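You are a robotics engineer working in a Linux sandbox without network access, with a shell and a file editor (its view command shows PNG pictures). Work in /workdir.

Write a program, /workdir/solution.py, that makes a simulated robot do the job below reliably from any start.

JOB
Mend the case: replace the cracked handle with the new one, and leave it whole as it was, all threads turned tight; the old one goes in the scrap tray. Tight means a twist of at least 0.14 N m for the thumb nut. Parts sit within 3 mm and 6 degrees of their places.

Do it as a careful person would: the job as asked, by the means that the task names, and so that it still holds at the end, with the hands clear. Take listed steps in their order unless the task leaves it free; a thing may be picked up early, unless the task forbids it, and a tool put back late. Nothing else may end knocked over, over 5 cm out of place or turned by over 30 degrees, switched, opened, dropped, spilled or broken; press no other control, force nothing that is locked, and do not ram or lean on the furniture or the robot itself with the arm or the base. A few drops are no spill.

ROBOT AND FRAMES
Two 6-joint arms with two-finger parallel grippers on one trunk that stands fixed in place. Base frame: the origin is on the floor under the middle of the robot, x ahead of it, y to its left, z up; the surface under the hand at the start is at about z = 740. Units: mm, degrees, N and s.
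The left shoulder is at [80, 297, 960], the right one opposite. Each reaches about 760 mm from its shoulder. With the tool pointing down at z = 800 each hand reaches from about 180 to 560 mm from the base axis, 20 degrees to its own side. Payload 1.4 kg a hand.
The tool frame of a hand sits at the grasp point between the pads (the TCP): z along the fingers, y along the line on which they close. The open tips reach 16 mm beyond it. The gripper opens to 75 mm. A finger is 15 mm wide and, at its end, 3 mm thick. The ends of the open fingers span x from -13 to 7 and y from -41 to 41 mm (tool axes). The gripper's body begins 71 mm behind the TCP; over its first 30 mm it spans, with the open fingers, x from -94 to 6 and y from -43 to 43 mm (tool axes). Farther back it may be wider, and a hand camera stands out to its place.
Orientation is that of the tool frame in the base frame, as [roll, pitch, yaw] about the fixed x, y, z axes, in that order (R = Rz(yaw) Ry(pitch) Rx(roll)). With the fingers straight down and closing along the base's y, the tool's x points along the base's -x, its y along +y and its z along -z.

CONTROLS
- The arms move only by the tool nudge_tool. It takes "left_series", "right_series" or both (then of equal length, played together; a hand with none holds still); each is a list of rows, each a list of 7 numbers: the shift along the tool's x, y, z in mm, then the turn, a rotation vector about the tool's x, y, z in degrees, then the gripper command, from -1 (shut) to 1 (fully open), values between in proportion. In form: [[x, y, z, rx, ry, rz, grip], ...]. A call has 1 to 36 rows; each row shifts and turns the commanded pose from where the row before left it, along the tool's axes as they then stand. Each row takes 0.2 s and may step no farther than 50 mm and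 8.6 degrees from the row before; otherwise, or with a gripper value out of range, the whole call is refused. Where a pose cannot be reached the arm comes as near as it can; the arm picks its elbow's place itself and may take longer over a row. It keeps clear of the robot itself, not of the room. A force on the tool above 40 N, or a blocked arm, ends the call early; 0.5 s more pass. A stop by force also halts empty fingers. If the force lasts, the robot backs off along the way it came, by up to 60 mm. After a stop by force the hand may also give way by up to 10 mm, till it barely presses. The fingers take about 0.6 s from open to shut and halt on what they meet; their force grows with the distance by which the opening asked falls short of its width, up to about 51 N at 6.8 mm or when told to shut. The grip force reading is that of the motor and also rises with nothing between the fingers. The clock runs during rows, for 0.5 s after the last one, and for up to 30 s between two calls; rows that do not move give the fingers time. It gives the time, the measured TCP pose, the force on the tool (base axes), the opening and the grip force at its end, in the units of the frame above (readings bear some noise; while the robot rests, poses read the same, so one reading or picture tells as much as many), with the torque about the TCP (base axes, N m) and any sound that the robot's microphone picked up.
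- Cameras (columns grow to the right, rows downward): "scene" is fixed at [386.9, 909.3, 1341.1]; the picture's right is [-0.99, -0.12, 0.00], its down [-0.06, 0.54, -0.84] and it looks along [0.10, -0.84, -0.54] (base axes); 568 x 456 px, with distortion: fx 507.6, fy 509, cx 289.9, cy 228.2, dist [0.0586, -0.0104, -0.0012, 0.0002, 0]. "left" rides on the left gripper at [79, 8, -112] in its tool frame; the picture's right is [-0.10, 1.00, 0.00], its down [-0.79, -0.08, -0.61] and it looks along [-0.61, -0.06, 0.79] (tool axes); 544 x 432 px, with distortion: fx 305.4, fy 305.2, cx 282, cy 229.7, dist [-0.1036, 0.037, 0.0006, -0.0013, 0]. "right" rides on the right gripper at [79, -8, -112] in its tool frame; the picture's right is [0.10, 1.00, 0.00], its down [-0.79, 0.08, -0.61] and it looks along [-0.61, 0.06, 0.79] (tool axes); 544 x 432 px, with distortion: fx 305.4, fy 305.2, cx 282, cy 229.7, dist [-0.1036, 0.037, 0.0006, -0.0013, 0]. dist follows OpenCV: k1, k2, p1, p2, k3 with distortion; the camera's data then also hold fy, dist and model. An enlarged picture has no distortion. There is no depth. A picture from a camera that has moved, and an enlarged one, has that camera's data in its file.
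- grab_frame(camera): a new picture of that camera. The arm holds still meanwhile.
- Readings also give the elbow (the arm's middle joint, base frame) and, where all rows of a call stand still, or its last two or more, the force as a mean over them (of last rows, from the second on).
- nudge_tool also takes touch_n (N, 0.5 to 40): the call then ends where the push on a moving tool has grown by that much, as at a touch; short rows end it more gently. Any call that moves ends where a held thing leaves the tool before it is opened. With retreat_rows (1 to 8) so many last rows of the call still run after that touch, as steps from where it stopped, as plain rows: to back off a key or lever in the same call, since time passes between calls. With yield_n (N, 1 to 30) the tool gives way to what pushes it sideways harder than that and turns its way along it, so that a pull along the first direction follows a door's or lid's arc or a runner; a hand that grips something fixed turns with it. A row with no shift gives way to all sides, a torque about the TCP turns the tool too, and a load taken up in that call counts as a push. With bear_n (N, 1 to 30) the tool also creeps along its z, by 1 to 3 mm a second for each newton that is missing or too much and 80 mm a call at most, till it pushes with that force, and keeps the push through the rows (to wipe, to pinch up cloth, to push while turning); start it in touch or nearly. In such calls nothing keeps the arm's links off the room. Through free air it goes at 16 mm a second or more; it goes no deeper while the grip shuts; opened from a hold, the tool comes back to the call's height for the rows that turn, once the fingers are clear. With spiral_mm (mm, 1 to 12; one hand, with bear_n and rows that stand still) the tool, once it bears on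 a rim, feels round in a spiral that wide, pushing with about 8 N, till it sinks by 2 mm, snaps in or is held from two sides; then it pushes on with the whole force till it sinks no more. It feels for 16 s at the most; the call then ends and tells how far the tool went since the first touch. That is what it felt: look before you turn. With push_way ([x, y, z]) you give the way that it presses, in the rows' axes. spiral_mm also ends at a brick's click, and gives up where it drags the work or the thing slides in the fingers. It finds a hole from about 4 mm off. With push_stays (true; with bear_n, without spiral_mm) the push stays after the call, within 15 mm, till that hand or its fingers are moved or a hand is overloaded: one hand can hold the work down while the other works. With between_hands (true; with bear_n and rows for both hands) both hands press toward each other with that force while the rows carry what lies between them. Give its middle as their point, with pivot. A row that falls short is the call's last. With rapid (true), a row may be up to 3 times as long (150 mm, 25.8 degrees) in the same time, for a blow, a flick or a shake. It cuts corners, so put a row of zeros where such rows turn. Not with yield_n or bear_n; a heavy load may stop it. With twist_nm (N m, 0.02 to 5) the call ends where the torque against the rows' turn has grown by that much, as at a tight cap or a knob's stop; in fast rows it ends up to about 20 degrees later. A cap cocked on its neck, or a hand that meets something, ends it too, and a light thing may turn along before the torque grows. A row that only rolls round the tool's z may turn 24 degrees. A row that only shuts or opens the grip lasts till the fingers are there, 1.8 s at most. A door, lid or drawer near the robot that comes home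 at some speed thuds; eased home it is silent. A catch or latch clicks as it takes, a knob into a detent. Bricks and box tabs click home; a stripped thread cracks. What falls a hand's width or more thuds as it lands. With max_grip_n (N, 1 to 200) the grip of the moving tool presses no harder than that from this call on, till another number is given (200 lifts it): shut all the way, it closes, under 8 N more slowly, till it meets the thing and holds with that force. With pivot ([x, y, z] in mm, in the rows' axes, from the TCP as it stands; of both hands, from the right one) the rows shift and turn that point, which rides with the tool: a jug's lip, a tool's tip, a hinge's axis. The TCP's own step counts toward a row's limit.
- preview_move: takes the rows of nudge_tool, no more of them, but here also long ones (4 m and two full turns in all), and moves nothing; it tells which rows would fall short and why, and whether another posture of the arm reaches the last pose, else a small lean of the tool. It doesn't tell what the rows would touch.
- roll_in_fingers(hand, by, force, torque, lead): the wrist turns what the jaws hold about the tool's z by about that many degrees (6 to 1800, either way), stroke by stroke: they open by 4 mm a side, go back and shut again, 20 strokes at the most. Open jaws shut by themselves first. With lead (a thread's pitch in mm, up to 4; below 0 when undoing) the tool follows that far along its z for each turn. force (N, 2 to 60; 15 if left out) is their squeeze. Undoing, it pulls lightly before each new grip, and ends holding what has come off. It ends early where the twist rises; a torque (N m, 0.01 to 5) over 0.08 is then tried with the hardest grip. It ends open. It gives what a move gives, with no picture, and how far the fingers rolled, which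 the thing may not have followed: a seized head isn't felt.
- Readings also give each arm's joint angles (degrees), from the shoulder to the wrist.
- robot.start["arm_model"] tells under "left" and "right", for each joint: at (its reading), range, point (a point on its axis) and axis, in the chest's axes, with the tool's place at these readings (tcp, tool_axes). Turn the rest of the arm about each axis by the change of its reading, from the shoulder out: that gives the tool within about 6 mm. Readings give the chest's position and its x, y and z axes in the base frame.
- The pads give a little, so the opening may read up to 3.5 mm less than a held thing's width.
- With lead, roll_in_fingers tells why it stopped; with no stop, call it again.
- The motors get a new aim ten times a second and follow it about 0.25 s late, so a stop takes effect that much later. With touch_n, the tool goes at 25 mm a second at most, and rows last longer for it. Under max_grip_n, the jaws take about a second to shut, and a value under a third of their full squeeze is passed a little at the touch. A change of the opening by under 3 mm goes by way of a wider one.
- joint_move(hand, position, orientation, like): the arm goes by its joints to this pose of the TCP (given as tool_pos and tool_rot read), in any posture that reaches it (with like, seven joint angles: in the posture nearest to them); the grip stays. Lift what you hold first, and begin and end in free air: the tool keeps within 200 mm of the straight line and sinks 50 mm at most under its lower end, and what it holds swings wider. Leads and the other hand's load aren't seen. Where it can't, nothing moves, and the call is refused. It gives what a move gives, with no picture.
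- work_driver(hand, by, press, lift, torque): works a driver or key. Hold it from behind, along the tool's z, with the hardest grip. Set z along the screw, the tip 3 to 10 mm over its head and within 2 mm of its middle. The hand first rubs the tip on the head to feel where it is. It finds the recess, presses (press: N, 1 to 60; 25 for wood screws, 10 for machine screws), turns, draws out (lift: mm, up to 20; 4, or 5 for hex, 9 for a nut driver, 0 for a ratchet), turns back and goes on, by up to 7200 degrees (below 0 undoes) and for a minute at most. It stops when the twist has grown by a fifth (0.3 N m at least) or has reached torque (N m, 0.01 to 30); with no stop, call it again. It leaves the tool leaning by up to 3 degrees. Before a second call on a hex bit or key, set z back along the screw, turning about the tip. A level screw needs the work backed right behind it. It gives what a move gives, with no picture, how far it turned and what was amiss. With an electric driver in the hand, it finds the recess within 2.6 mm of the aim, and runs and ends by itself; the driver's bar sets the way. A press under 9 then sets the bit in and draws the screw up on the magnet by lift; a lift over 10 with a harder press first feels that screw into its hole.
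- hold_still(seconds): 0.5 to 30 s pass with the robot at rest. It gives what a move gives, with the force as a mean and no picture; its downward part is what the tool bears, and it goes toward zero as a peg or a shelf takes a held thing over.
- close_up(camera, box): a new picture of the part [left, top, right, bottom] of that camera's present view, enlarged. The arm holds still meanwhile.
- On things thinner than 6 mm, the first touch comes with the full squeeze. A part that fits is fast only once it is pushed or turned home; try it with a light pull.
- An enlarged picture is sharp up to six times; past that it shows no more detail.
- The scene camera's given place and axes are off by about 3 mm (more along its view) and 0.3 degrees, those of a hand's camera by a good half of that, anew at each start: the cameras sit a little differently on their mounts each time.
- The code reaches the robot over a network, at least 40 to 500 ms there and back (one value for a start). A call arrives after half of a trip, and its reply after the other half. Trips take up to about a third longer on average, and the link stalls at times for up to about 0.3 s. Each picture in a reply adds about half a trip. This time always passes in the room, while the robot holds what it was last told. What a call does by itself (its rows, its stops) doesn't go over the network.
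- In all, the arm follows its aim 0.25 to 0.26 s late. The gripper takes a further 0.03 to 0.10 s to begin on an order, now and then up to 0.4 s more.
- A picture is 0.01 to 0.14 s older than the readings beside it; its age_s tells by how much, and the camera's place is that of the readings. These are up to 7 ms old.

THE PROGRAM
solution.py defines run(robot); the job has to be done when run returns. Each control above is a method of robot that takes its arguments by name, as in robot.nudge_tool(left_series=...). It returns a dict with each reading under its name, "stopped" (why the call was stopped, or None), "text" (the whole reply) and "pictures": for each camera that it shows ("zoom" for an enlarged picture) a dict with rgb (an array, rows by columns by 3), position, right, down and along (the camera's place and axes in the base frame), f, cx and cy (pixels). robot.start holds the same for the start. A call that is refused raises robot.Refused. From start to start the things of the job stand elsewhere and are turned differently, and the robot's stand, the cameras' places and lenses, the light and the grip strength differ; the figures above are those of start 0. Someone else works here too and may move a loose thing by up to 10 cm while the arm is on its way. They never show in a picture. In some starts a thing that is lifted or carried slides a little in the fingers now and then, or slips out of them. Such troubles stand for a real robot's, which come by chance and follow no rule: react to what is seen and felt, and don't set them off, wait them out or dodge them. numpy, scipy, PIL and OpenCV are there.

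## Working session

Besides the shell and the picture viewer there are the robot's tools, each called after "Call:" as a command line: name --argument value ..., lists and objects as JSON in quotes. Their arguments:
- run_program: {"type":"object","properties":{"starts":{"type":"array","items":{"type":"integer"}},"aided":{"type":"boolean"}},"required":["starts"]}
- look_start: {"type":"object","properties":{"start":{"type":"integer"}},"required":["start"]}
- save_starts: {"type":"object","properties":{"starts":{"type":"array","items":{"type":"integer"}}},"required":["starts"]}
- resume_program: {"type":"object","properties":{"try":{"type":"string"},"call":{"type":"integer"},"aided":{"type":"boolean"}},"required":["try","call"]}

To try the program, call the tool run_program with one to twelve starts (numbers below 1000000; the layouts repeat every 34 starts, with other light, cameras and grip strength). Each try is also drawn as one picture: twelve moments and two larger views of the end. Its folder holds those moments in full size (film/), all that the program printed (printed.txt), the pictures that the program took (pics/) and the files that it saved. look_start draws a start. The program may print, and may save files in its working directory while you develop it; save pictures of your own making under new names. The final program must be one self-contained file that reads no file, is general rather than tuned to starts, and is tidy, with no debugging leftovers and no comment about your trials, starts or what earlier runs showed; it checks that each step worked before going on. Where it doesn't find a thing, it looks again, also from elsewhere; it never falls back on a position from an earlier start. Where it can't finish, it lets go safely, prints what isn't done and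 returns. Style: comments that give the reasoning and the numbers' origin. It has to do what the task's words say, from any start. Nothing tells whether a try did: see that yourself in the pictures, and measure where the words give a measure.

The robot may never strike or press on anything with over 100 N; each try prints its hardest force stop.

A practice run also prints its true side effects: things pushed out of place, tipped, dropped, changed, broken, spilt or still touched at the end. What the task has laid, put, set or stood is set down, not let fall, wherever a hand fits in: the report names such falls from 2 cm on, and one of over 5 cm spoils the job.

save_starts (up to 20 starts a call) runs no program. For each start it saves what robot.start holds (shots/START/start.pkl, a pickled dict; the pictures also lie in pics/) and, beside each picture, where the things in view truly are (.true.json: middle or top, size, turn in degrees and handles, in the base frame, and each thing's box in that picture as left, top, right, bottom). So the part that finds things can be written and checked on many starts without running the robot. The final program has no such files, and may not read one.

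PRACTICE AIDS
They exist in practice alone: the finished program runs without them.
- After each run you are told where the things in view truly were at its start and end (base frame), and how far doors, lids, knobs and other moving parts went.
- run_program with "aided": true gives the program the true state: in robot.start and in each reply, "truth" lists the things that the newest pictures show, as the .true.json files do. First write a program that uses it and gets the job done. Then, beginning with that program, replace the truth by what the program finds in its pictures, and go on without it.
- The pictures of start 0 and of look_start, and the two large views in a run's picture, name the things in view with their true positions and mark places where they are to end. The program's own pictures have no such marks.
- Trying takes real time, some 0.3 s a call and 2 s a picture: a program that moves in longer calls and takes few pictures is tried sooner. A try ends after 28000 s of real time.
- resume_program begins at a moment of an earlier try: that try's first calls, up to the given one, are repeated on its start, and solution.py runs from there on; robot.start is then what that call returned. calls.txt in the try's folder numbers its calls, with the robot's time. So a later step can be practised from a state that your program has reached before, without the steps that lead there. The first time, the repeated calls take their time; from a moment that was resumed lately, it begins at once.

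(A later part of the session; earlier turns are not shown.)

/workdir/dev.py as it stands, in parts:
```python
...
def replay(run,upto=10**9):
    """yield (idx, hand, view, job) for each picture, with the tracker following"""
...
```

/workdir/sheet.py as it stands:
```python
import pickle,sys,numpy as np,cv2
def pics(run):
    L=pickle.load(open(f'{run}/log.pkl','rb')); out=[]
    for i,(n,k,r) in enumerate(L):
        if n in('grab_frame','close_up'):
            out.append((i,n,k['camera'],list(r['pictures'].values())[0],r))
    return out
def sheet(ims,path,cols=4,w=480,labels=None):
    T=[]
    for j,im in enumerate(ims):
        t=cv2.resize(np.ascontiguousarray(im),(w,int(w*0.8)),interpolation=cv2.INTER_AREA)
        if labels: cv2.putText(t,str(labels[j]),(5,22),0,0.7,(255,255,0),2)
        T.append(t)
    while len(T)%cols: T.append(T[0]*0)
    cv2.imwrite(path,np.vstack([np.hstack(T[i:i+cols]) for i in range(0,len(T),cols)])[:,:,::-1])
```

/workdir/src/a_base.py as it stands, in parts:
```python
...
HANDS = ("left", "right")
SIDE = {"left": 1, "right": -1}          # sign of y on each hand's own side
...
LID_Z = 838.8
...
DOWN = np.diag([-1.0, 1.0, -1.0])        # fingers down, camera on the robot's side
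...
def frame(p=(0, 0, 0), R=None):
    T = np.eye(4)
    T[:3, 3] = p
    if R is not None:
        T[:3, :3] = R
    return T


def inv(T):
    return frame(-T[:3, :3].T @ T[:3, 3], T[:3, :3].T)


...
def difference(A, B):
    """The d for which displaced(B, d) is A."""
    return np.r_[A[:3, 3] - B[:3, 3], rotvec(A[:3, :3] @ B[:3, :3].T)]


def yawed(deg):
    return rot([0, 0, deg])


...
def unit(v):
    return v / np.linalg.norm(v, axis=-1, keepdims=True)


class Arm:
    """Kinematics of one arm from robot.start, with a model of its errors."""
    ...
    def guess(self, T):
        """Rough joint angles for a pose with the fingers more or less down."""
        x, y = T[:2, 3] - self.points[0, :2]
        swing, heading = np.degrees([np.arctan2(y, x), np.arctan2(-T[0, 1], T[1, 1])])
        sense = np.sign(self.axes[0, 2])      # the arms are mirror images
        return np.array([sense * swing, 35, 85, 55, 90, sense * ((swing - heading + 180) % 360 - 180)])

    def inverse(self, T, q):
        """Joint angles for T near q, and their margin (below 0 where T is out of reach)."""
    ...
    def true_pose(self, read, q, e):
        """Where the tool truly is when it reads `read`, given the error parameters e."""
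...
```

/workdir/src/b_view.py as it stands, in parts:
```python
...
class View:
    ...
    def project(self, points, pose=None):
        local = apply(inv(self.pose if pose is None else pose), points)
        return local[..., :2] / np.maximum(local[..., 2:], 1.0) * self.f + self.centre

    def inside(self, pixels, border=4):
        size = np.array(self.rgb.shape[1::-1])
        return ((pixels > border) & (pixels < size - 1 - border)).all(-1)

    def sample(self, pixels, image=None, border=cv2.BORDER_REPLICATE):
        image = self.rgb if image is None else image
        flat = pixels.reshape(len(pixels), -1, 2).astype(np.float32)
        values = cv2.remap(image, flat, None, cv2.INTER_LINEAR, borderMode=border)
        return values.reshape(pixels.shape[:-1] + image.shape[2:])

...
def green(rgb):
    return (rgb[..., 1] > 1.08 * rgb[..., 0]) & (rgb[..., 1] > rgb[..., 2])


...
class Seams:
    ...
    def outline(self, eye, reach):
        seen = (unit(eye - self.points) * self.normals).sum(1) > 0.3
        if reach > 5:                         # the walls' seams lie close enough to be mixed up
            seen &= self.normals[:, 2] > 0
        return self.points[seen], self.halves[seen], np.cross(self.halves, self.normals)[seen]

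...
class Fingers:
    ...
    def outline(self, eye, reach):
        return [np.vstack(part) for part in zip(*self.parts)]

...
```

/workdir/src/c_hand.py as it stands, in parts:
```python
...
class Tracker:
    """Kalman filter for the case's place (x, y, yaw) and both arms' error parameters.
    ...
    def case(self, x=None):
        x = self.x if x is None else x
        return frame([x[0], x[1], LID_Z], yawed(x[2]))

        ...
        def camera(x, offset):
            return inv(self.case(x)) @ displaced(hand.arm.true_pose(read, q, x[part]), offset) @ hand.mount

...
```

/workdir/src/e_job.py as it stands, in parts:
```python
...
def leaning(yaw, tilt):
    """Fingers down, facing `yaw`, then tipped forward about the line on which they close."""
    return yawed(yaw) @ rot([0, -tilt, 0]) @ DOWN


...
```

```bash
cd /workdir && cat > t34.py <<'E'
from dev import *
import glob
def truecase(start):
    d=json.load(open(glob.glob(f'shots/{start%34}/pics/*scene*.true.json')[0]))['things']
    n=[np.array(t['centre']) for t in d if t['name']=='thumb nut']; assert len(n)==2
    n.sort(key=lambda p:p[1]); m=(n[0]+n[1])/2; v=n[1]-n[0]
    return frame([m[0],m[1],LID_Z],yawed(np.degrees(np.arctan2(-v[0],v[1]))))
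if __name__=='__main__':
  for f in sorted(glob.glob('v/obs_*.pkl'),key=lambda f:int(f.split('start')[1][:-4])%34):
    start=int(f.split('start')[1][:-4]); am,ch,obs=pickle.load(open(f,'rb'))
    C=truecase(start)
    for hand in HANDS:
        o=[x for x in obs if x[1]==hand and x[6]>25]
        if not o: continue
        E=np.array([difference(C@x[4]@inv(x[5]),x[2]) for x in o])
        print(f[6:-4],start%34,hand[0],C[:2,3],len(o),'first',E[0].round(1),'mean',E.mean(0).round(1),'sd',E.std(0).round(1))
E
python t34.py
```

```text
018_start68 0 l [515. 150.] 64 first [ 1.2  1.5 -2.8 -0.3 -0.3  3. ] mean [ 1.2  3.1 -2.   0.2  0.3  2.8] sd [2.7 1.7 0.9 0.4 0.8 0.2]
018_start68 0 r [515. 150.] 8 first [ 2.4 -2.8 -1.2 -1.8 -0.7 -0.2] mean [ 1.2 -2.5 -2.5 -1.8 -0.7 -0.5] sd [0.4 0.3 0.7 0.1 0.1 0.3]
017_start35 1 l [415. 150.] 64 first [-0.   3.4 -3.   1.3  0.2 -0.6] mean [ 0.4  0.2 -1.9  0.5  0.4 -0.6] sd [2.  2.  1.  0.5 0.2 0.1]
017_start35 1 r [415. 150.] 9 first [-3.7 -0.9 -4.   1.1  1.1 -1.9] mean [-3.1 -4.6 -5.1  0.6  2.  -1.3] sd [0.5 2.1 1.  0.2 0.5 0.4]
019_start205 1 l [415. 150.] 54 first [-0.1  3.3 -2.7  1.4  0.2 -0.4] mean [ 1.8  2.7 -1.7  0.7  0.3 -0.7] sd [1.2 2.3 1.  0.5 0.2 0.3]
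019_start205 1 r [415. 150.] 11 first [-2.1 -1.6 -2.6  1.5  1.8 -2.5] mean [-1.9 -3.8 -5.1  0.9  2.4 -1.8] sd [0.6 1.4 1.3 0.3 0.3 0.4]
019_start104 2 l [415.   0.] 34 first [-2.5 -3.1 -1.1 -0.1 -0.8 -0.5] mean [-2.  -0.8 -0.7 -0.5 -0.7 -0.4] sd [0.5 1.  0.5 0.2 0.2 0.1]
019_start104 2 r [415.   0.] 39 first [ 2.8 -6.  -4.1 -4.4 -0.2  4.1] mean [ 3.  -2.9 -3.5 -3.2  0.1  4.4] sd [3.8 2.4 1.7 0.7 0.9 0.5]
018_start37 3 l [465.   0.] 28 first [-0.2  5.6 -5.2  1.3  3.7  0.3] mean [ 2.   9.1 -4.7  2.   3.5  0.3] sd [1.3 2.  0.7 0.4 0.1 0.2]
018_start37 3 r [465.   0.] 44 first [-5.   9.3  1.4  3.4 -0.7  0.1] mean [-3.3  4.9  0.5  3.4 -1.6 -0.4] sd [1.7 2.2 2.2 0.1 0.4 0.6]
017_start37 3 l [465.   0.] 31 first [ 0.2  5.8 -5.8  1.3  3.7  0.2] mean [-4.8 16.3 -5.   2.1  3.5 -0.2] sd [8.1 7.5 0.8 0.4 0.1 0.8]
017_start37 3 r [465.   0.] 59 first [-5.   9.5  1.5  3.3 -0.7  0. ] mean [-15.6  14.9   0.9   3.3  -1.7  -1. ] sd [9.9 8.2 2.2 0.1 0.3 1. ]
019_start71 3 l [465.   0.] 16 first [ 0.4 -8.1 -6.   1.2  3.6  0.1] mean [ 1.4  6.  -4.4  2.   3.7  0.4] sd [0.7 7.3 0.8 0.4 0.2 0.1]
019_start71 3 r [465.   0.] 18 first [-3.6  7.6  4.2  3.1 -2.1  0.3] mean [-2.2  4.7  0.   3.5 -1.8 -0.6] sd [0.6 1.  1.2 0.2 0.4 0.3]
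019_start141 5 l [415.  50.] 24 first [-1.   1.  -2.4 -0.6  1.2  1.9] mean [-1.9  3.3 -1.7 -0.6  1.2  2.2] sd [1.3 2.5 0.5 0.4 0.3 0.2]
019_start141 5 r [415.  50.] 37 first [-3.6  0.7  0.3  1.2  1.1 -1.2] mean [-1.5 -1.7 -1.6  1.2  1.  -1.4] sd [1.4 1.6 0.7 0.2 0.4 0.4]
018_start40 6 l [515. 150.] 52 first [ -5.6 -19.1   5.1  -3.9  -4.7   1.7] mean [-4.8 -6.8  2.4 -1.4 -5.3  1.5] sd [2.2 3.9 2.8 0.7 0.5 0.2]
018_start40 6 r [515. 150.] 2 first [-21.1  -5.5   5.   -2.5  -0.9   3.1] mean [-14.6  -4.2   3.4  -1.6  -0.4   3.3] sd [6.6 1.4 1.6 0.8 0.4 0.3]
019_start74 6 l [515. 150.] 57 first [ -6.4 -19.7   5.7  -3.7  -4.8   1.7] mean [-1.  -6.4  3.3 -1.8 -5.5  1.6] sd [1.6 4.9 2.5 1.1 0.3 0.2]
019_start74 6 r [515. 150.] 10 first [-18.3  -5.3   5.9  -2.5  -1.    3.2] mean [ 0.9 -5.7 -2.9 -2.2  0.1  3.7] sd [6.8 1.4 3.4 0.5 0.4 0.2]
017_start41 7 l [415. -50.] 35 first [-3.3 -6.7  1.4 -0.8 -1.9  1. ] mean [-0.7 -4.1 -0.5 -0.5 -2.   0.9] sd [1.3 1.  0.5 0.1 0.2 0.1]
017_start41 7 r [415. -50.] 41 first [-1.3 -4.1 -3.8 -0.8  1.5  1.2] mean [-1.2 -3.  -2.4  0.4  1.5  1.1] sd [1.  1.3 1.4 0.6 0.3 0.3]
019_start78 10 l [465. 100.] 34 first [-0.9 -0.6 -2.2  0.3 -0.3  2.7] mean [-0.9  1.7 -0.5  0.3  0.1  2.7] sd [2.1 1.7 0.5 0.3 0.4 0.1]
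019_start78 10 r [465. 100.] 42 first [ 2.8 -8.3 -7.3 -3.1  0.7 -1.2] mean [  3.7 -11.4  -6.2  -3.6   1.3  -1.1] sd [1.1 2.2 2.8 0.3 0.3 0.2]
018_start44 10 l [465. 100.] 34 first [-0.9 -0.1 -2.7  0.1 -0.4  2.6] mean [ 0.1  2.8 -0.8  0.2  0.1  2.6] sd [2.4 2.5 0.4 0.4 0.5 0.1]
018_start44 10 r [465. 100.] 51 first [ 3.3 -8.  -5.9 -3.   1.1 -1.1] mean [  4.  -11.   -7.3  -3.6   1.3  -1. ] sd [1.  2.3 2.6 0.4 0.3 0.2]
017_start46 12 l [515.  50.] 26 first [ 3.6  6.8 -3.6  3.9  0.8 -3. ] mean [ 2.7  1.6 -2.4  2.1  1.6 -3.3] sd [2.4 2.4 0.7 0.7 0.4 0.2]
017_start46 12 r [515.  50.] 50 first [14.8 -1.1 -3.2 -0.9 -1.6  0.5] mean [ 0.4  2.7  1.4 -2.3 -2.8  0.1] sd [2.3 0.8 1.3 0.6 0.3 0.5]
018_start46 12 l [515.  50.] 25 first [ 3.9  7.  -3.5  3.8  0.9 -2.9] mean [ 2.5  1.1 -2.4  2.   1.6 -3.2] sd [2.3 2.  0.6 0.5 0.4 0.2]
018_start46 12 r [515.  50.] 46 first [14.7 -0.9 -3.5 -0.8 -1.6  0.5] mean [ 0.6  2.1  1.3 -2.4 -2.8  0.2] sd [2.2 1.  1.9 0.6 0.4 0.5]
018_start48 14 l [515. 100.] 26 first [-0.3 -2.5 -0.8  0.8 -0.6 -0.8] mean [ 0.1 -1.9  0.1  0.2 -0.6 -0.9] sd [1.5 1.  0.3 0.2 0.2 0.1]
018_start48 14 r [515. 100.] 57 first [-11.2 -16.2  -3.6  -2.7   2.3  -3.9] mean [  1.4 -18.  -15.3  -2.7   5.6  -3.2] sd [4.4 1.7 3.1 0.7 1.3 0.2]
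019_start1000 14 l [515. 100.] 34 first [ 0.3 -1.6 -1.3  0.9 -0.7 -0.9] mean [ 0.9  0.2 -0.2  0.3 -0.6 -1.1] sd [0.4 1.  0.3 0.2 0.2 0.2]
019_start1000 14 r [515. 100.] 56 first [ -9.8 -15.1  -4.8  -2.7   2.2  -3.8] mean [  1.6 -18.2 -15.1  -2.5   5.5  -3.1] sd [3.3 1.6 2.9 0.7 1.3 0.2]
018_start49 15 l [415.   0.] 25 first [-1.1  0.  -1.2 -0.6  0.9 -0.8] mean [-0.6  1.4 -1.8 -0.3  1.1 -0.3] sd [0.6 1.1 0.8 0.3 0.2 0.2]
018_start49 15 r [415.   0.] 39 first [-2.1  3.9 -0.  -0.4 -1.8  1. ] mean [-0.6  2.6  0.2 -0.5 -1.8  1. ] sd [1.1 0.6 0.4 0.1 0.1 0.2]
019_start83 15 l [415.   0.] 24 first [-1.7 -0.7 -2.9  0.6  1.  -0.6] mean [ 1.   2.3 -2.6 -0.2  1.  -0.4] sd [1.3 0.9 0.7 0.2 0.2 0.2]
019_start83 15 r [415.   0.] 37 first [-1.2  4.6  0.9 -0.8 -1.8  0.9] mean [-0.2  1.9  0.2 -0.5 -1.9  1.2] sd [0.8 0.9 0.5 0.2 0.2 0.2]
018_start58 24 l [415. -50.] 34 first [-0.3  3.2 -2.2  1.   0.7 -0.3] mean [-0.5  3.2 -2.2  0.7  0.8 -0.3] sd [0.5 0.5 0.4 0.1 0.1 0.1]
018_start58 24 r [415. -50.] 36 first [  1.1 -13.4  -7.6  -2.9   2.1   1.1] mean [ 0.6 -6.1 -5.2 -2.3  3.1  1.1] sd [1.8 2.8 2.5 0.6 0.4 0.2]
019_start333 27 l [415.  50.] 35 first [ 1.2  4.9 -2.6  1.8  0.7 -0.4] mean [ 0.7  3.5 -1.3  1.1  1.1 -0.6] sd [0.5 1.4 0.5 0.3 0.1 0.2]
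019_start333 27 r [415.  50.] 40 first [-3.3  9.7  1.4  0.7 -3.   0.3] mean [-1.9  7.2 -0.7  0.3 -3.1  0.5] sd [1.5 1.3 1.2 0.4 0.2 0.2]
018_start61 27 l [415.  50.] 34 first [ 1.3  3.9 -2.2  1.6  0.7 -0.2] mean [ 0.7  2.9 -1.3  1.   1.1 -0.5] sd [0.6 0.6 0.3 0.2 0.1 0.2]
018_start61 27 r [415.  50.] 44 first [-3.7  9.5  1.8  0.3 -2.9  0.4] mean [-2.5  7.1  0.2  0.2 -3.2  0.6] sd [1.6 1.3 1.5 0.3 0.2 0.3]
019_start96 28 l [465. 150.] 55 first [ 0.8  1.6 -1.   1.5 -0.7  2.4] mean [-1.1  1.9  0.4  1.6  0.1  2. ] sd [1.  1.3 0.9 0.4 0.4 0.1]
019_start96 28 r [465. 150.] 7 first [-0.5  1.4 -1.5 -0.5 -1.2 -0.1] mean [-1.   1.3 -2.2 -0.4 -1.2 -0.2] sd [0.4 0.1 0.3 0.  0.1 0.2]
018_start62 28 l [465. 150.] 40 first [ 1.   0.9 -1.5  1.  -0.9  2.3] mean [-0.4  1.4 -1.   1.5 -0.1  2. ] sd [1.3 1.  0.7 0.3 0.4 0.1]
018_start62 28 r [465. 150.] 2 first [ 0.4  0.9 -1.6 -0.5 -1.2 -0.2] mean [ 0.6  0.9 -1.9 -0.5 -1.3 -0. ] sd [0.2 0.  0.3 0.1 0.1 0.1]
018_start63 29 l [465. -50.] 17 first [-0.3  4.1 -3.9  1.7  1.7 -2.4] mean [ 2.5  4.7 -3.7  0.7  1.7 -2. ] sd [1.5 1.3 0.7 0.3 0.2 0.2]
018_start63 29 r [465. -50.] 52 first [-0.7  1.8  0.4 -0.1 -1.4 -0.8] mean [-0.6  0.7  0.5 -0.5 -1.3 -0.9] sd [1.1 0.8 0.5 0.3 0.1 0.3]
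019_start97 29 l [465. -50.] 34 first [ 0.3  6.  -3.6  1.7  1.8 -2. ] mean [ 0.2  3.2 -3.3  0.8  1.9 -2. ] sd [2.2 1.3 0.6 0.3 0.3 0.1]
019_start97 29 r [465. -50.] 39 first [-1.1  1.8 -0.1 -0.  -1.7 -1. ] mean [ 0.   0.9 -0.4 -0.9 -1.4 -0.8] sd [0.8 0.9 0.6 0.4 0.2 0.2]
018_start67 33 l [415. 150.] 63 first [-2.7 -2.4 -1.   0.3 -0.7 -3.2] mean [ 0.8 -2.4 -0.8 -0.9 -1.1 -3.3] sd [1.8 1.5 0.9 0.5 0.6 0.2]
018_start67 33 r [415. 150.] 6 first [-3.2 10.   3.   1.6 -3.8 -1.2] mean [-4.8 10.7  4.   2.5 -2.7 -1.3] sd [0.7 0.3 0.4 0.4 0.5 0. ]
```

```bash
cd /workdir && cat > t35.py <<'E'
from t34 import *
from scipy.optimize import minimize
def jac(arm,read,q):
    return np.stack([difference(arm.true_pose(read,q,0.01*s),read)/0.01 for s in np.eye(19)],1)
data=[];seen=set()
REFS=[(300,0,1000),(400,0,1000),(450,0,870),(450,0,780),(350,0,800),(300,250,1000),(420,200,850),(420,100,850)]
for f in sorted(glob.glob('v/obs_*.pkl'))[::-1]:
    start=int(f.split('start')[1][:-4]); am,ch,obs=pickle.load(open(f,'rb'))
    if start%34 in seen or start in (71,116) : continue
    seen.add(start%34); C=truecase(start)
    for hand in HANDS:
        arm=Arm({'arm_model':am,'chest position':ch},hand)
        o=[];
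        for x in obs:
            if x[1]==hand and x[6]>25 and all(np.abs(x[3]-y[3]).max()>12 for y in o): o.append(x)
        if len(o)<2: continue
        J=np.vstack([jac(arm,x[2],x[3]) for x in o]); E=np.concatenate([difference(C@x[4]@inv(x[5]),x[2]) for x in o])
        Jr=[]
        for p in REFS:
            T=frame([p[0],p[1]*SIDE[hand],p[2]],DOWN); q=arm.inverse(T,arm.guess(T))[0]; Jr.append(jac(arm,T,q)[:3])
        data.append((start%34,hand,J,E,Jr))
pickle.dump(data,open('v/errdata.pkl','wb'))
for l,hand,J,E,Jr in data:
    n=len(E)//6; R=np.tile([1,1,1,.3,.3,.3],n)
    sd=np.r_[3,3,3,3,3,3,.3,.3,.3,1,1,1,.1,.1,1.5,1.5,1.5,.3,.3]
    A=J/R[:,None]; e=np.linalg.solve(A.T@A+np.diag(1/sd**2),A.T@(E/R))
    print(l,hand[0],n,e[:6].round(1),e[9:12].round(1),'res',(E-J@e).reshape(-1,6).std(0).round(1),'ref',[np.linalg.norm(j@e).round().item() for j in Jr])
E
python t35.py
```

```text
29 l 8 [-0.4  1.3 -1.   1.8 -0.5 -2.5] [ 2.4 -0.9 -0.3] res [0.6 1.3 0.6 0.1 0.1 0.1] ref [5.0, 5.0, 6.0, 7.0, 6.0, 2.0, 4.0, 5.0]
29 r 10 [ 0.6 -1.1  0.6 -1.1  1.3  1.3] [-0.8 -0.1 -0.5] res [0.5 0.5 0.4 0.2 0.1 0.1] ref [3.0, 2.0, 3.0, 4.0, 3.0, 1.0, 2.0, 3.0]
28 l 14 [ 0.4 -0.2  0.1  0.5  1.4  2.4] [1.7 0.2 0.1] res [0.5 0.6 0.5 0.2 0.1 0.1] ref [2.0, 2.0, 3.0, 2.0, 2.0, 2.0, 1.0, 2.0]
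28 r 3 [ 0.6 -0.5  0.8 -1.   1.1  0.3] [-0.2  0.2 -0.1] res [0.2 0.4 0.4 0.2 0.1 0. ] ref [3.0, 3.0, 2.0, 3.0, 3.0, 3.0, 3.0, 3.0]
15 l 7 [-0.5  0.8 -0.4  0.3 -0.8 -0.8] [ 0.3  0.3 -0.1] res [0.8 0.7 0.5 0.2 0.2 0.1] ref [2.0, 3.0, 4.0, 5.0, 4.0, 1.0, 3.0, 3.0]
15 r 9 [ 0.5 -0.9  0.5 -1.2  1.  -0.9] [-2.1  0.8  0.1] res [0.7 0.9 0.6 0.2 0.2 0.1] ref [4.0, 3.0, 3.0, 4.0, 3.0, 1.0, 2.0, 3.0]
10 l 8 [-0.1  0.1  0.   0.3  0.2  2.7] [ 0.2  0.2 -0.3] res [0.5 0.5 0.5 0.3 0.2 0.1] ref [1.0, 1.0, 1.0, 1.0, 1.0, 1.0, 1.0, 1.0]
10 r 9 [-0.6  2.5 -1.6  2.9  2.2  0.2] [ 2.9  1.5 -1.3] res [1.1 2.9 1.2 0.2 0.3 0.1] ref [10.0, 11.0, 13.0, 13.0, 11.0, 7.0, 9.0, 10.0]
6 l 11 [ 0.2 -2.9  2.  -5.3  0.1  1.7] [-12.7   1.2   0.1] res [1.7 2.9 1.2 0.3 0.2 0.2] ref [15.0, 14.0, 14.0, 14.0, 14.0, 7.0, 6.0, 10.0]
6 r 3 [ 0.3  0.3 -2.7  2.8 -0.1 -3.5] [-0.8  2.  -0.7] res [7.4 1.9 2.7 0.2 0.9 0.4] ref [10.0, 3.0, 5.0, 13.0, 7.0, 10.0, 6.0, 8.0]
27 l 9 [-0.2  0.8 -0.8  1.6  0.5 -0.8] [ 2.5 -0.2 -0.4] res [0.5 0.7 0.5 0.2 0.1 0.1] ref [4.0, 4.0, 5.0, 5.0, 4.0, 2.0, 3.0, 3.0]
27 r 10 [ 1.  -1.8  1.3 -3.1  1.2  0.4] [-4.6  0.4  0.4] res [0.8 1.4 0.9 0.2 0.1 0.1] ref [11.0, 9.0, 9.0, 11.0, 9.0, 4.0, 6.0, 8.0]
1 l 15 [-0.1 -0.2 -0.3  0.9  0.  -0.8] [ 4.5  0.5 -1.2] res [0.9 1.2 0.5 0.3 0.2 0.3] ref [4.0, 3.0, 3.0, 5.0, 5.0, 1.0, 2.0, 3.0]
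1 r 3 [-1.1 -0.3  0.9  0.  -2.   1.8] [ 0.1 -0.2  0. ] res [0.4 0.5 0.7 0.1 0.1 0.1] ref [2.0, 6.0, 7.0, 4.0, 4.0, 5.0, 5.0, 4.0]
5 l 7 [-0.6  0.3 -0.   0.5 -1.   1.6] [ 0.8  1.  -0.1] res [0.6 0.6 0.3 0.1 0.1 0.1] ref [1.0, 2.0, 2.0, 3.0, 2.0, 2.0, 2.0, 2.0]
5 r 9 [-0.6 -0.4 -0.3  0.2 -1.6  0.9] [-0.3 -1.1 -0.7] res [0.8 0.6 0.6 0.1 0.1 0.1] ref [2.0, 2.0, 1.0, 2.0, 2.0, 3.0, 2.0, 2.0]
2 l 8 [ 0.1 -1.1  1.4 -1.5 -0.4 -0.4] [-1.2 -0.2  0.2] res [0.5 0.7 0.8 0.3 0.1 0.1] ref [2.0, 3.0, 5.0, 2.0, 2.0, 2.0, 2.0, 2.0]
2 r 10 [ 0.3  1.1 -0.9  1.7  2.  -4.5] [ 4.   3.7 -0.6] res [0.7 1.4 1.  0.2 0.2 0.1] ref [7.0, 7.0, 8.0, 7.0, 7.0, 5.0, 5.0, 6.0]
14 l 9 [ 0.  -0.1  0.4 -0.7  0.2 -1.1] [-0.1 -0.2  0. ] res [0.3 0.7 0.4 0.2 0.1 0.1] ref [2.0, 1.0, 1.0, 1.0, 1.0, 1.0, 1.0, 1.0]
14 r 9 [-1.2  3.2 -3.5  6.4  0.5  2.7] [ 3.6  0.3 -1.2] res [3.5 2.3 1.8 0.1 0.6 0.2] ref [16.0, 15.0, 19.0, 23.0, 17.0, 12.0, 14.0, 16.0]
0 l 13 [-0.1  0.  -0.1  0.3  0.2  2.8] [ 2.4  1.5 -0.4] res [0.9 1.1 0.6 0.2 0.1 0.1] ref [3.0, 2.0, 2.0, 3.0, 3.0, 1.0, 2.0, 2.0]
0 r 3 [ 0.3  0.3 -0.2  0.4  1.9 -0. ] [0.2 0.1 0. ] res [0.3 0.8 0.2 0.1 0.1 0.1] ref [4.0, 4.0, 4.0, 5.0, 4.0, 4.0, 4.0, 4.0]
33 l 16 [-0.1 -1.1  0.6 -1.4 -0.8 -3.5] [-1.3 -0.2 -0.4] res [0.6 0.6 0.5 0.2 0.1 0.1] ref [3.0, 2.0, 3.0, 2.0, 2.0, 1.0, 1.0, 1.0]
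33 r 2 [ 2.1 -1.6  1.4 -2.7  2.   2.8] [-0.5  0.4 -0.4] res [1.4 0.6 0.2 0.1 0.1 0.1] ref [11.0, 12.0, 13.0, 17.0, 13.0, 7.0, 11.0, 13.0]
24 l 8 [-0.2  0.3 -0.2  0.8  0.1 -0.6] [ 0.6  0.1 -0.1] res [0.4 0.6 0.2 0.1 0.1 0.1] ref [4.0, 4.0, 4.0, 5.0, 4.0, 2.0, 3.0, 4.0]
24 r 9 [-0.3  1.8 -1.8  4.   0.6 -1.5] [ 7.2  1.4 -1.7] res [0.6 2.4 1.5 0.2 0.2 0.1] ref [11.0, 10.0, 12.0, 11.0, 10.0, 5.0, 6.0, 8.0]
12 l 8 [ 0.3  1.9 -1.8  2.7  1.1 -3. ] [ 4.7 -1.6 -0.1] res [1.  1.4 0.9 0.3 0.2 0.1] ref [6.0, 6.0, 7.0, 6.0, 5.0, 4.0, 3.0, 4.0]
12 r 9 [ 0.8 -1.8  2.1 -2.2  3.  -0.1] [-1.3  0.5  1. ] res [3.9 1.2 2.2 0.3 0.5 0.3] ref [6.0, 2.0, 5.0, 6.0, 3.0, 5.0, 3.0, 3.0]
3 l 8 [-1.1  3.4 -2.6  3.9  0.1 -0.7] [ 3.7 -1.7  0.1] res [0.5 1.1 1.3 0.2 0.2 0.2] ref [9.0, 10.0, 13.0, 14.0, 10.0, 5.0, 8.0, 9.0]
3 r 9 [-0.6 -2.3  1.6 -3.2 -2.6  0. ] [-5.9 -1.2  0.7] res [0.8 1.2 1.2 0.2 0.2 0.1] ref [10.0, 9.0, 10.0, 7.0, 8.0, 6.0, 5.0, 6.0]
7 l 9 [ 0.6 -1.3  1.2 -2.3  0.4  1.5] [-2.2  0.6  0.2] res [0.7 0.8 0.7 0.2 0.1 0.1] ref [6.0, 5.0, 6.0, 6.0, 5.0, 2.0, 3.0, 4.0]
7 r 10 [-0.8  0.2 -0.3  1.  -1.4 -1.8] [ 2.3  0.3 -0.7] res [0.7 1.  0.8 0.3 0.1 0.1] ref [4.0, 4.0, 4.0, 6.0, 5.0, 2.0, 3.0, 4.0]
```

```bash
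cd /workdir && cat > t36.py <<'E'
import pickle,numpy as np
from scipy.optimize import minimize
np.set_printoptions(suppress=True,precision=2,linewidth=200)
data=pickle.load(open('v/errdata.pkl','rb'))
def nll(sd,refs,sp,play,show=False):
    t=0
    for l,hand,J,E,Jr in data:
        I=np.diag(1/sd**2)
        for k in refs: I=I+Jr[k].T@Jr[k]/sp**2
        P=np.linalg.inv(I); n=len(E)//6
        S=J@P@J.T+np.diag(np.tile(np.repeat(play,3),n)**2)
        c=E@np.linalg.solve(S,E); t+=.5*(c+np.linalg.slogdet(S)[1])
        if show: print(l,hand[0],round(c/len(E),1),round(E[:6]@np.linalg.solve(S[:6,:6],E[:6])),end=' | ')
    return t
sd0=np.r_[0.7, 0.7, 0.9, 2.0, 2.5, 3.5, 0.4, 0.4, 0.8, 2, 2, 2, 0.3, 0.3, 1.5, 1.5, 1.5, 0.4, 0.4]
print('now',nll(sd0,[],1,[.7,.25],True), nll(sd0,[],1,[1.4,.25]))
def un(x):
    x=np.exp(x); return np.r_[x[:9],x[9],x[10],x[11],x[12],x[12],x[13],x[13],x[13],x[14],x[14]],x[15],x[16:18]
x0=np.log(np.r_[2,2,2,2,2,2,.4,.4,.8,2,2,2,.3,1.5,.4,4,1,.25])
for refs in ([],[0],[1],[2],[3],[4],[5],[6],[7],[5,2],[5,6],[5,1,2,4]):
    r=minimize(lambda x:nll(un(x)[0],refs,*un(x)[1:]),x0,method='L-BFGS-B',bounds=[(-4,3)]*18,options=dict(maxiter=25))
    print(refs,round(r.fun,1),*un(r.x),flush=True)
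E
timeout 560 python t36.py
```

```text
29 l 0.7 3 | 29 r 0.4 3 | 28 l 0.4 2 | 28 r 0.3 2 | 15 l 0.6 1 | 15 r 0.6 4 | 10 l 0.4 1 | 10 r 4.0 3 | 6 l 3.2 28 | 6 r 23.0 16 | 27 l 0.4 1 | 27 r 0.9 11 | 1 l 1.0 0 | 1 r 0.5 3 | 5 l 0.3 1 | 5 r 0.5 1 | 2 l 0.5 2 | 2 r 0.9 5 | 14 l 0.4 1 | 14 r 8.1 6 | 0 l 0.7 1 | 0 r 0.4 1 | 33 l 0.4 3 | 33 r 1.4 14 | 24 l 0.3 0 | 24 r 2.0 5 | 12 l 1.1 6 | 12 r 8.4 4 | 3 l 1.3 9 | 3 r 1.2 6 | 7 l 0.7 5 | 7 r 0.7 1 | now 819.2569525026008 598.7889412686566
[] 286.0 [0.37 0.43 0.28 2.17 1.23 1.94 0.39 0.18 1.33 9.06 1.9  2.27 0.68 0.68 0.96 0.96 0.96 0.13 0.13] 4.0 [1.17 0.17]
[0] 248.1 [ 0.36  0.91  0.43 10.16  1.27  1.95  0.56  0.16  0.99 20.09  2.02  2.71  0.8   0.8   0.97  0.97  0.97  0.13  0.13] 5.061429492741382 [1.15 0.17]
[1] 249.0 [ 0.38  0.47  0.39  6.58  1.31  1.97  0.41  0.13  0.68 20.09  1.97  3.33  0.78  0.78  1.01  1.01  1.01  0.13  0.13] 4.6556950856747585 [1.16 0.18]
[2] 248.9 [ 0.38  0.24  0.16  6.05  1.31  1.95  0.36  0.12  0.75 19.3   1.94  3.1   0.79  0.79  0.96  0.96  0.96  0.13  0.13] 4.486557218085573 [1.18 0.18]
[3] 230.5 [ 0.39  1.08  0.46  9.42  1.29  1.9   0.63  0.14  0.95 14.61  1.96  2.99  0.8   0.8   0.98  0.98  0.98  0.12  0.12] 4.376912167529624 [1.15 0.17]
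[4] 242.7 [ 0.37  1.05  0.47  9.78  1.28  1.95  0.59  0.16  1.13 20.09  1.96  2.94  0.79  0.79  0.99  0.99  0.99  0.12  0.12] 4.751916550588876 [1.15 0.17]
[5] 195.4 [ 0.34  0.67  0.51  3.61  2.44  1.96  0.42  0.19  1.49 13.59  2.33  4.5   0.8   0.8   0.94  0.94  0.94  0.12  0.12] 1.784142922466121 [1.15 0.17]
[6] 185.2 [ 0.39  2.05  0.56  7.28  1.86  1.97  0.79  0.14  1.1  10.99  2.26  3.53  0.78  0.78  0.95  0.95  0.95  0.11  0.11] 1.8584147321211044 [1.13 0.17]
[7] 214.2 [ 0.39  1.47  0.51  7.26  1.43  2.    0.68  0.15  1.07 13.41  2.03  3.2   0.8   0.8   0.98  0.98  0.98  0.12  0.12] 3.0720823357905442 [1.14 0.17]
[5, 2] 219.2 [ 0.37  0.91  0.88  8.67  1.64  1.96  0.49  0.23  0.91 20.09  2.15  6.3   0.81  0.81  1.03  1.03  1.03  0.11  0.11] 3.8411133966065827 [1.14 0.17]
[5, 6] 174.9 [ 0.37  1.28  0.76  5.29  2.6   1.99  0.78  0.2   1.3  11.67  2.31 10.63  0.95  0.95  0.96  0.96  0.96  0.11  0.11] 2.070317936782895 [1.13 0.17]
[5, 1, 2, 4] 232.1 [ 0.37  1.29  0.63  9.34  1.41  1.96  0.61  0.18  0.93 20.09  2.04  3.68  0.88  0.88  0.99  0.99  0.99  0.12  0.12] 7.199452230547728 [1.14 0.17]
```

```bash
cd /workdir && cat > t37.py <<'E'
from t34 import *
from scipy.optimize import minimize
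data=pickle.load(open('v/errdata.pkl','rb'))
am,ch,obs=pickle.load(open('v/obs_019_start97.pkl','rb'))
arms={h:Arm({'arm_model':am,'chest position':ch},h) for h in HANDS}
print(arms['left'].at,arms['right'].at,arms['left'].points)
def jac(arm,read,q):
    return np.stack([difference(arm.true_pose(read,q,0.01*s),read)/0.01 for s in np.eye(19)],1)
def prep(p):
    Jr={}
    for h in HANDS:
        T=frame([p[0],p[1]*SIDE[h],p[2]],leaning(0,p[3])); q=arms[h].inverse(T,arms[h].guess(T))[0]; j=jac(arms[h],T,q); j[3:]=0; j[:,6:]=0; Jr[h]=j
    return [(l,h,J-np.tile(Jr[h],(len(E)//6,1)),E) for l,h,J,E,_ in data]
def nll(D,sd,play,show=False):
    t=0
    for l,hand,J,E in D:
        n=len(E)//6; S=(J*sd**2)@J.T+np.diag(np.tile(np.repeat(play,3),n)**2)
        c=E@np.linalg.solve(S,E); t+=.5*(c+np.linalg.slogdet(S)[1])
        if show: print(l,hand[0],round(c/len(E),1),round(E[:6]@np.linalg.solve(S[:6,:6],E[:6])),end=' | ')
    return t
def un(x):
    x=np.exp(x); return np.r_[x[:9],x[9],x[9],x[9],x[10],x[10],x[11],x[11],x[11],x[12],x[12]],x[13:15]
x0=np.log(np.r_[.5,.5,.5,2,2,2,.4,.4,.8,2,.5,1,.2,1,.2])
D=prep((380,250,900,0))
r=minimize(lambda x:nll(D,*un(x)),x0,method='L-BFGS-B',bounds=[(-4,3)]*15,options=dict(maxiter=25)); print(r.fun,*un(r.x))
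for x in (250,320,400,470):
  for z in (800,900,1000):
    print(x,z,[round(nll(prep((x,y,z,0)),*un(r.x))) for y in (150,200,250,300,350)])
E
timeout 560 python t37.py
```

```text
[-27.95   5.    95.14  79.59  91.28 -27.92] [14.87 11.9  86.77 81.15 89.71 14.96] [[  59.8  300.1  919.1]
 [  77.5  309.5  960. ]
 [  97.8  320.2 1223. ]
 [ 320.2  438.2 1238.9]
 [ 355.4  456.9 1165.1]
 [ 320.3  439.2 1129.7]]
217.00900086305512 [0.3  0.12 0.3  2.34 1.24 1.97 0.41 0.02 0.26 1.65 1.65 1.65 0.67 0.67 0.93 0.93 0.93 0.11 0.11] [1.18 0.18]
250 800 [356, 288, 236, 214, 230]
250 900 [358, 289, 235, 214, 230]
250 1000 [360, 290, 236, 214, 230]
320 800 [306, 258, 224, 211, 222]
320 900 [307, 258, 223, 211, 222]
320 1000 [308, 259, 224, 211, 222]
400 800 [270, 237, 216, 209, 217]
400 900 [270, 237, 215, 209, 217]
400 1000 [271, 238, 216, 209, 217]
470 800 [249, 226, 212, 208, 215]
470 900 [250, 226, 212, 208, 215]
470 1000 [254, 230, 213, 210, 214]
```

```bash
cd /workdir && cat > t38.py <<'E'
from t34 import *
from scipy.optimize import minimize
data=pickle.load(open('v/errdata.pkl','rb'))
am,ch,obs=pickle.load(open('v/obs_019_start97.pkl','rb'))
arms={h:Arm({'arm_model':am,'chest position':ch},h) for h in HANDS}
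def jac(arm,read,q):
    return np.stack([difference(arm.true_pose(read,q,0.01*s),read)/0.01 for s in np.eye(19)],1)
def prep(p):
    Jr={}
    for h in HANDS:
        T=frame([p[0],p[1]*SIDE[h],p[2]],DOWN); q=arms[h].inverse(T,arms[h].guess(T))[0]; Jr[h]=jac(arms[h],T,q)[:3]
    return Jr
def nll(Jr,sd,sp,play,show=False):
    t=0
    for l,hand,J,E,_ in data:
        P=np.linalg.inv(np.diag(1/sd**2)+Jr[hand].T@Jr[hand]/sp**2)
        n=len(E)//6; S=J@P@J.T+np.diag(np.tile(np.repeat(play,3),n)**2)
        c=E@np.linalg.solve(S,E); t+=.5*(c+np.linalg.slogdet(S)[1])
        if show: print(l,hand[0],round(c/len(E),1),round(E[:6]@np.linalg.solve(S[:6,:6],E[:6])),end=' | ')
    if show: print(np.sqrt(np.diag(P)))
    return t
sd=np.r_[.5,1.3,.9,5,2.5,2.5,.7,.3,1.3,12,3,8,.9,.9,1.2,1.2,1.2,.25,.25]
for p in [(400,300,900),(400,250,900),(350,250,900),(350,250,850),(400,250,850),(450,250,850),(400,220,850),(350,220,950)]:
    print(p,[round(nll(prep(p),sd,sp,[1.15,.18])) for sp in (1,2,3)])
nll(prep((400,250,900)),sd,2,[.7,.25],True)
E
timeout 560 python t38.py
```

```text
(400, 300, 900) [176, 199, 222]
(400, 250, 900) [197, 203, 223]
(350, 250, 900) [213, 210, 227]
(350, 250, 850) [213, 211, 228]
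(400, 250, 850) [196, 204, 223]
(450, 250, 850) [183, 198, 219]
(400, 220, 850) [223, 211, 226]
(350, 220, 950) [256, 221, 232]
29 l 0.4 2 | 29 r 0.3 1 | 28 l 0.3 2 | 28 r 0.2 1 | 15 l 0.4 1 | 15 r 0.4 2 | 10 l 0.3 2 | 10 r 3.4 6 | 6 l 1.1 10 | 6 r 21.7 51 | 27 l 0.2 1 | 27 r 0.4 3 | 1 l 0.6 1 | 1 r 0.5 4 | 5 l 0.2 2 | 5 r 0.4 3 | 2 l 0.3 1 | 2 r 0.4 9 | 14 l 0.3 1 | 14 r 6.5 32 | 0 l 0.6 2 | 0 r 0.4 2 | 33 l 0.3 2 | 33 r 0.6 3 | 24 l 0.2 1 | 24 r 0.7 7 | 12 l 0.4 6 | 12 r 7.7 31 | 3 l 0.4 3 | 3 r 0.6 6 | 7 l 0.4 2 | 7 r 0.3 1 | [ 0.47  1.11  0.86  2.53  1.49  2.44  0.65  0.3   1.3  10.37  2.83  6.62  0.9   0.83  1.2   1.19  1.2   0.25  0.25]
```

```bash
cd /workdir && cat > t39.py <<'E'
from dev import *
import glob
V=[]
for run in sorted(glob.glob('runs/01[7-9]_*')):
    L=pickle.load(open(run+'/log.pkl','rb')); seen=set()
    for i,(n,k,r) in enumerate(L):
        if n=='close_up' and k['box']==[0,0,544,432] and k['camera'] not in seen:
            seen.add(k['camera']); V.append((run[5:],k['camera'],r['pictures']['zoom']))
pickle.dump(V,open('v/survey_views.pkl','wb'))
E
python t39.py; cat > t40.py <<'E'
from dev import *
V=pickle.load(open('v/survey_views.pkl','rb'))
def thread(rgb):
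    smooth=cv2.GaussianBlur(rgb,(0,0),0.7)
    ground=cv2.morphologyEx(smooth,cv2.MORPH_OPEN,np.ones((9,9)))
    leather=(ground[...,1]>1.2*ground[...,0])&(ground[...,1]>1.08*ground[...,2])
    return leather,(smooth[...,0]-ground[...,0])/(ground[...,0]+20)
rows=[]
for name,c,p in V:
    rgb=p['rgb'].astype(np.float32); body=rgb[345:385,200:380].mean((0,1)); rgb*=np.array([1.04,1,.93],np.float32)*body[1]/body
    g=rgb.mean(-1); reg=g[300:420,100:480]
    sharp=np.percentile(np.abs(cv2.Laplacian(cv2.GaussianBlur(reg,(0,0),.7),cv2.CV_32F)),99.5)/np.percentile(np.abs(cv2.Laplacian(cv2.GaussianBlur(reg,(0,0),2),cv2.CV_32F)),99.5)
    flat=g[355:375,230:280]; noise=(flat-cv2.GaussianBlur(flat,(0,0),2)).std()
    print(name,c[0],round(float(sharp),2),round(float(noise),2),end=' | ')
    if (name,c[0]) in (('019_start116','l'),('019_start333','r'),('018_start40','l'),('019_start71','l')):
        le,t=thread(rgb); im=(255*np.clip(rgb/255,0,1)**.7).astype(np.uint8); m=np.zeros_like(im); m[le]=(0,70,0); m[le&(t>.4)]=(160,160,0); m[le&(t>.6)]=255
        rows.append(np.vstack([im[:300,60:500],m[:300,60:500]]))
cv2.imwrite('v/a.png',np.hstack(rows)[:,:,::-1])
E
python t40.py
```

```text
017_start35 l 6.43 25.07 | 017_start35 r 4.43 9.93 | 017_start37 l 7.59 5.18 | 017_start37 r 7.83 11.79 | 017_start41 l 6.75 17.76 | 017_start41 r 7.61 4.77 | 017_start46 l 6.93 18.65 | 017_start46 r 3.48 3.31 | 018_start37 l 7.84 5.19 | 018_start37 r 7.86 12.68 | 018_start40 l 6.18 21.5 | 018_start40 r 4.49 11.33 | 018_start44 l 4.18 13.76 | 018_start44 r 5.43 10.02 | 018_start46 l 6.79 18.81 | 018_start46 r 3.45 3.39 | 018_start48 l 5.31 9.27 | 018_start48 r 5.28 10.38 | 018_start49 l 6.69 15.88 | 018_start49 r 6.18 9.5 | 018_start58 l 7.03 20.17 | 018_start58 r 4.78 5.76 | 018_start61 l 6.52 19.85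 | 018_start61 r 3.74 9.36 | 018_start62 l 7.95 29.42 | 018_start62 r 5.2 12.29 | 018_start63 l 5.16 19.47 | 018_start63 r 4.74 8.79 | 018_start67 l 4.88 21.2 | 018_start67 r 3.79 12.36 | 018_start68 l 5.79 25.54 | 018_start68 r 7.18 14.89 | 019_start1000 l 5.06 19.06 | 019_start1000 r 3.76 4.66 | 019_start104 l 6.62 15.91 | 019_start104 r 7.83 10.38 | 019_start116 l 3.18 18.69 | 019_start141 l 8.31 28.13 | 019_start141 r 5.94 9.14 | 019_start205 l 5.48 20.05 | 019_start205 r 7.23 15.75 | 019_start333 l 5.9 18.81 | 019_start333 r 6.55 8.2 | 019_start71 l 8.62 38.95 | 019_start71 r 5.58 8.44 | 019_start74 l 3.06 10.7 | 019_start74 r 3.62 8.81 | 019_start78 l 5.79 17.51 | 019_start78 r 3.47 5.91 | 019_start83 l 4.59 15.12 | 019_start83 r 5.82 12.27 | 019_start96 l 3.54 18.09 | 019_start96 r 5.18 10.07 | 019_start97 l 5.88 23.81 | 019_start97 r 7.21 11.75 | 
```

View /workdir/v/a.png

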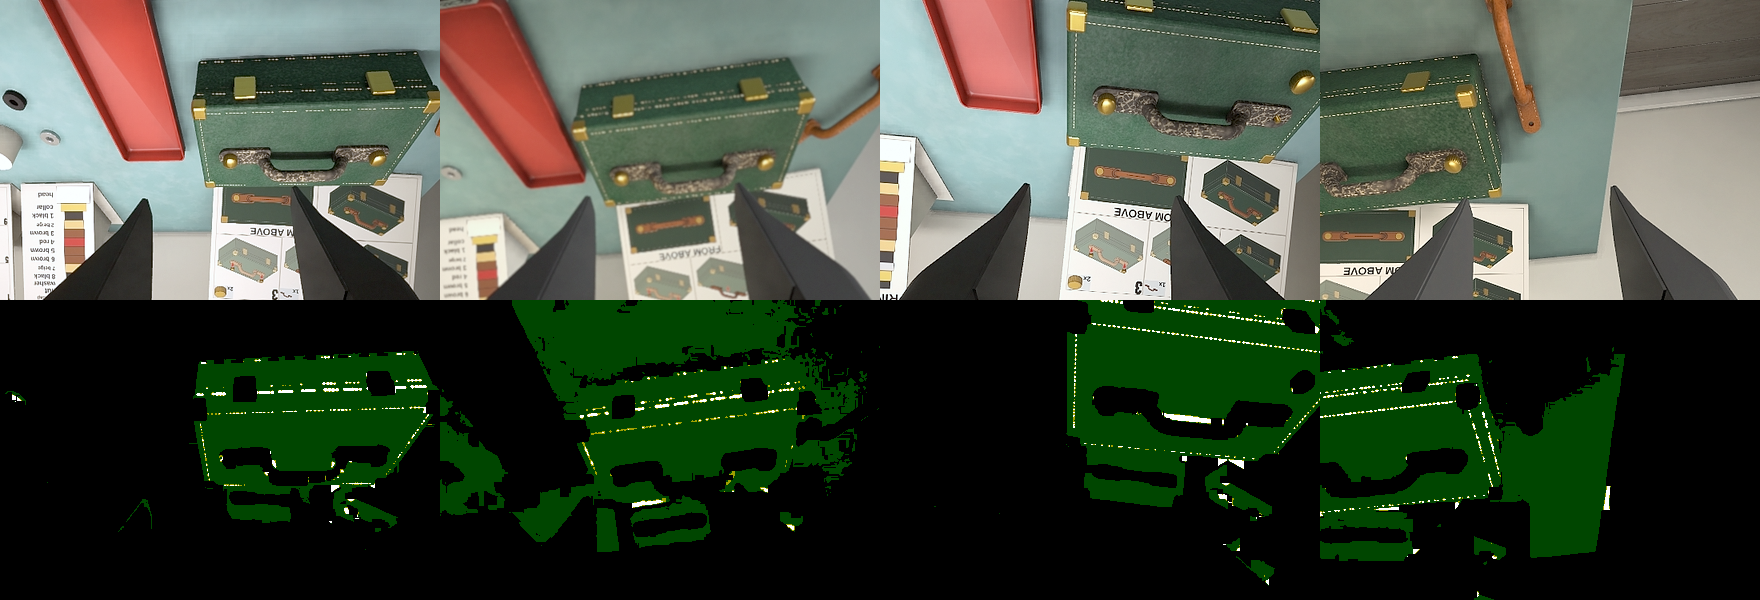

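```bash
cd /workdir && cat > t41.py <<'E'
from dev import *
def ridges(view,camera,shift=0):
    S=Tracker.SEAMS; points,halves,outward=S.outline(camera[:3,3],8)
    points=points-unit(points*[1,.5,0]+1e-9)*shift
    pixels=view.project(points,camera); seen=view.inside(pixels); points,halves,pixels=points[seen],halves[seen],pixels[seen]
    run=view.project(points[:,None]+halves[:,None]*np.linspace(-1,1,15)[:,None],camera)
    across=unit(run[:,-1]-run[:,0])[:,::-1]*[-1,1]; steps=np.arange(-5,5.01,.5)
    profile=view.sample(run[:,:,None]+across[:,None,None]*steps[:,None]).mean(1)
    before,middle,after=profile[:,:-12],profile[:,6:-6],profile[:,12:]
    ground=np.maximum(before[...,0],after[...,0]); ridge=(middle[...,0]-ground)/(ground+20)*(green(before)&green(after))
    return ridge.max(1)
for run in ('019_start74','019_start96','019_start141','019_start1000'):
    for n,(i,h,v,j) in enumerate(x for x in replay('runs/'+run,130) if x[2].seams):
        if n<3 or n%10==0:
            cam=inv(j.tracker.case())@v.pose; r=ridges(v,cam); r0=ridges(v,cam,12)
            print(run,i,h.name[0],int(np.linalg.norm(cam[:3,3])),len(r),'on',np.percentile(r,[10,25,50,75,90]),'off',np.percentile(r0,[50,75,90,97]))
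L=pickle.load(open('runs/019_start116/log.pkl','rb'))
cv2.imwrite('v/a.png',np.hstack([L[3][2]['pictures']['zoom']['rgb'][:430],L[4][2]['pictures']['zoom']['rgb'][:430]])[:,:,::-1])
E
python t41.py
```

```text
019_start74 4 l 426 74 on [0.   0.04 0.28 0.46 0.51] off [-0.    0.    0.01  0.02]
019_start74 6 l 261 62 on [0.08 0.18 0.49 0.7  1.07] off [0.   0.02 0.03 0.05]
019_start74 8 l 244 74 on [0.   0.   0.16 0.8  0.95] off [0.   0.01 0.02 0.05]
019_start74 40 l 232 74 on [ 0.    0.   -0.    0.8   0.98] off [-0.    0.    0.02  0.04]
019_start74 72 l 128 33 on [0.   0.08 0.41 0.85 0.99] off [0.   0.01 0.02 0.03]
019_start74 110 l 91 33 on [0.   0.08 0.96 1.07 1.12] off [0.   0.01 0.02 0.02]
019_start96 6 l 360 73 on [0.   0.13 0.59 0.75 0.94] off [-0.    0.01  0.02  0.03]
019_start96 8 l 236 50 on [0.48 0.69 0.79 1.   1.41] off [0.01 0.02 0.03 0.05]
019_start96 10 l 240 74 on [0.   0.   0.7  1.14 1.42] off [0.   0.01 0.02 0.04]
019_start96 38 l 233 74 on [0.   0.   0.75 1.26 1.44] off [-0.    0.01  0.02  0.04]
019_start96 73 l 209 33 on [0.69 0.76 0.82 0.94 1.04] off [0.02 0.03 0.04 0.06]
019_start96 113 l 148 33 on [0.33 0.5  0.69 0.96 1.26] off [-0.    0.01  0.02  0.03]
019_start141 4 l 353 74 on [0.33 0.59 0.88 1.15 1.41] off [0.02 0.04 0.06 0.07]
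019_start141 6 l 257 72 on [0.   0.81 1.34 1.58 1.71] off [0.02 0.04 0.06 0.08]
019_start141 8 l 243 74 on [0.   0.18 0.9  1.75 2.01] off [0.01 0.02 0.04 0.07]
019_start141 44 l 228 74 on [0.   0.07 0.8  1.85 2.27] off [0.01 0.02 0.03 0.07]
019_start141 84 l 241 74 on [0.   0.   0.99 1.72 1.93] off [0.01 0.03 0.04 0.06]
019_start141 127 r 133 32 on [0.01 0.69 1.17 1.4  1.51] off [0.01 0.02 0.03 0.03]
019_start1000 4 l 410 74 on [0.   0.36 0.63 0.75 0.85] off [-0.    0.02  0.03  0.04]
019_start1000 6 l 250 63 on [0.21 0.72 0.97 1.18 1.5 ] off [0.01 0.02 0.04 0.04]
019_start1000 8 l 239 74 on [0.   0.09 0.96 1.46 1.74] off [0.01 0.02 0.03 0.04]
019_start1000 35 l 228 74 on [0.   0.   1.09 1.44 1.84] off [0.   0.01 0.02 0.03]
019_start1000 72 r 457 74 on [-0.03  0.    0.14  0.53  0.63] off [0.   0.   0.02 0.03]
019_start1000 102 r 170 40 on [-0.   -0.    0.73  1.31  1.53] off [0.   0.01 0.02 0.03]
```

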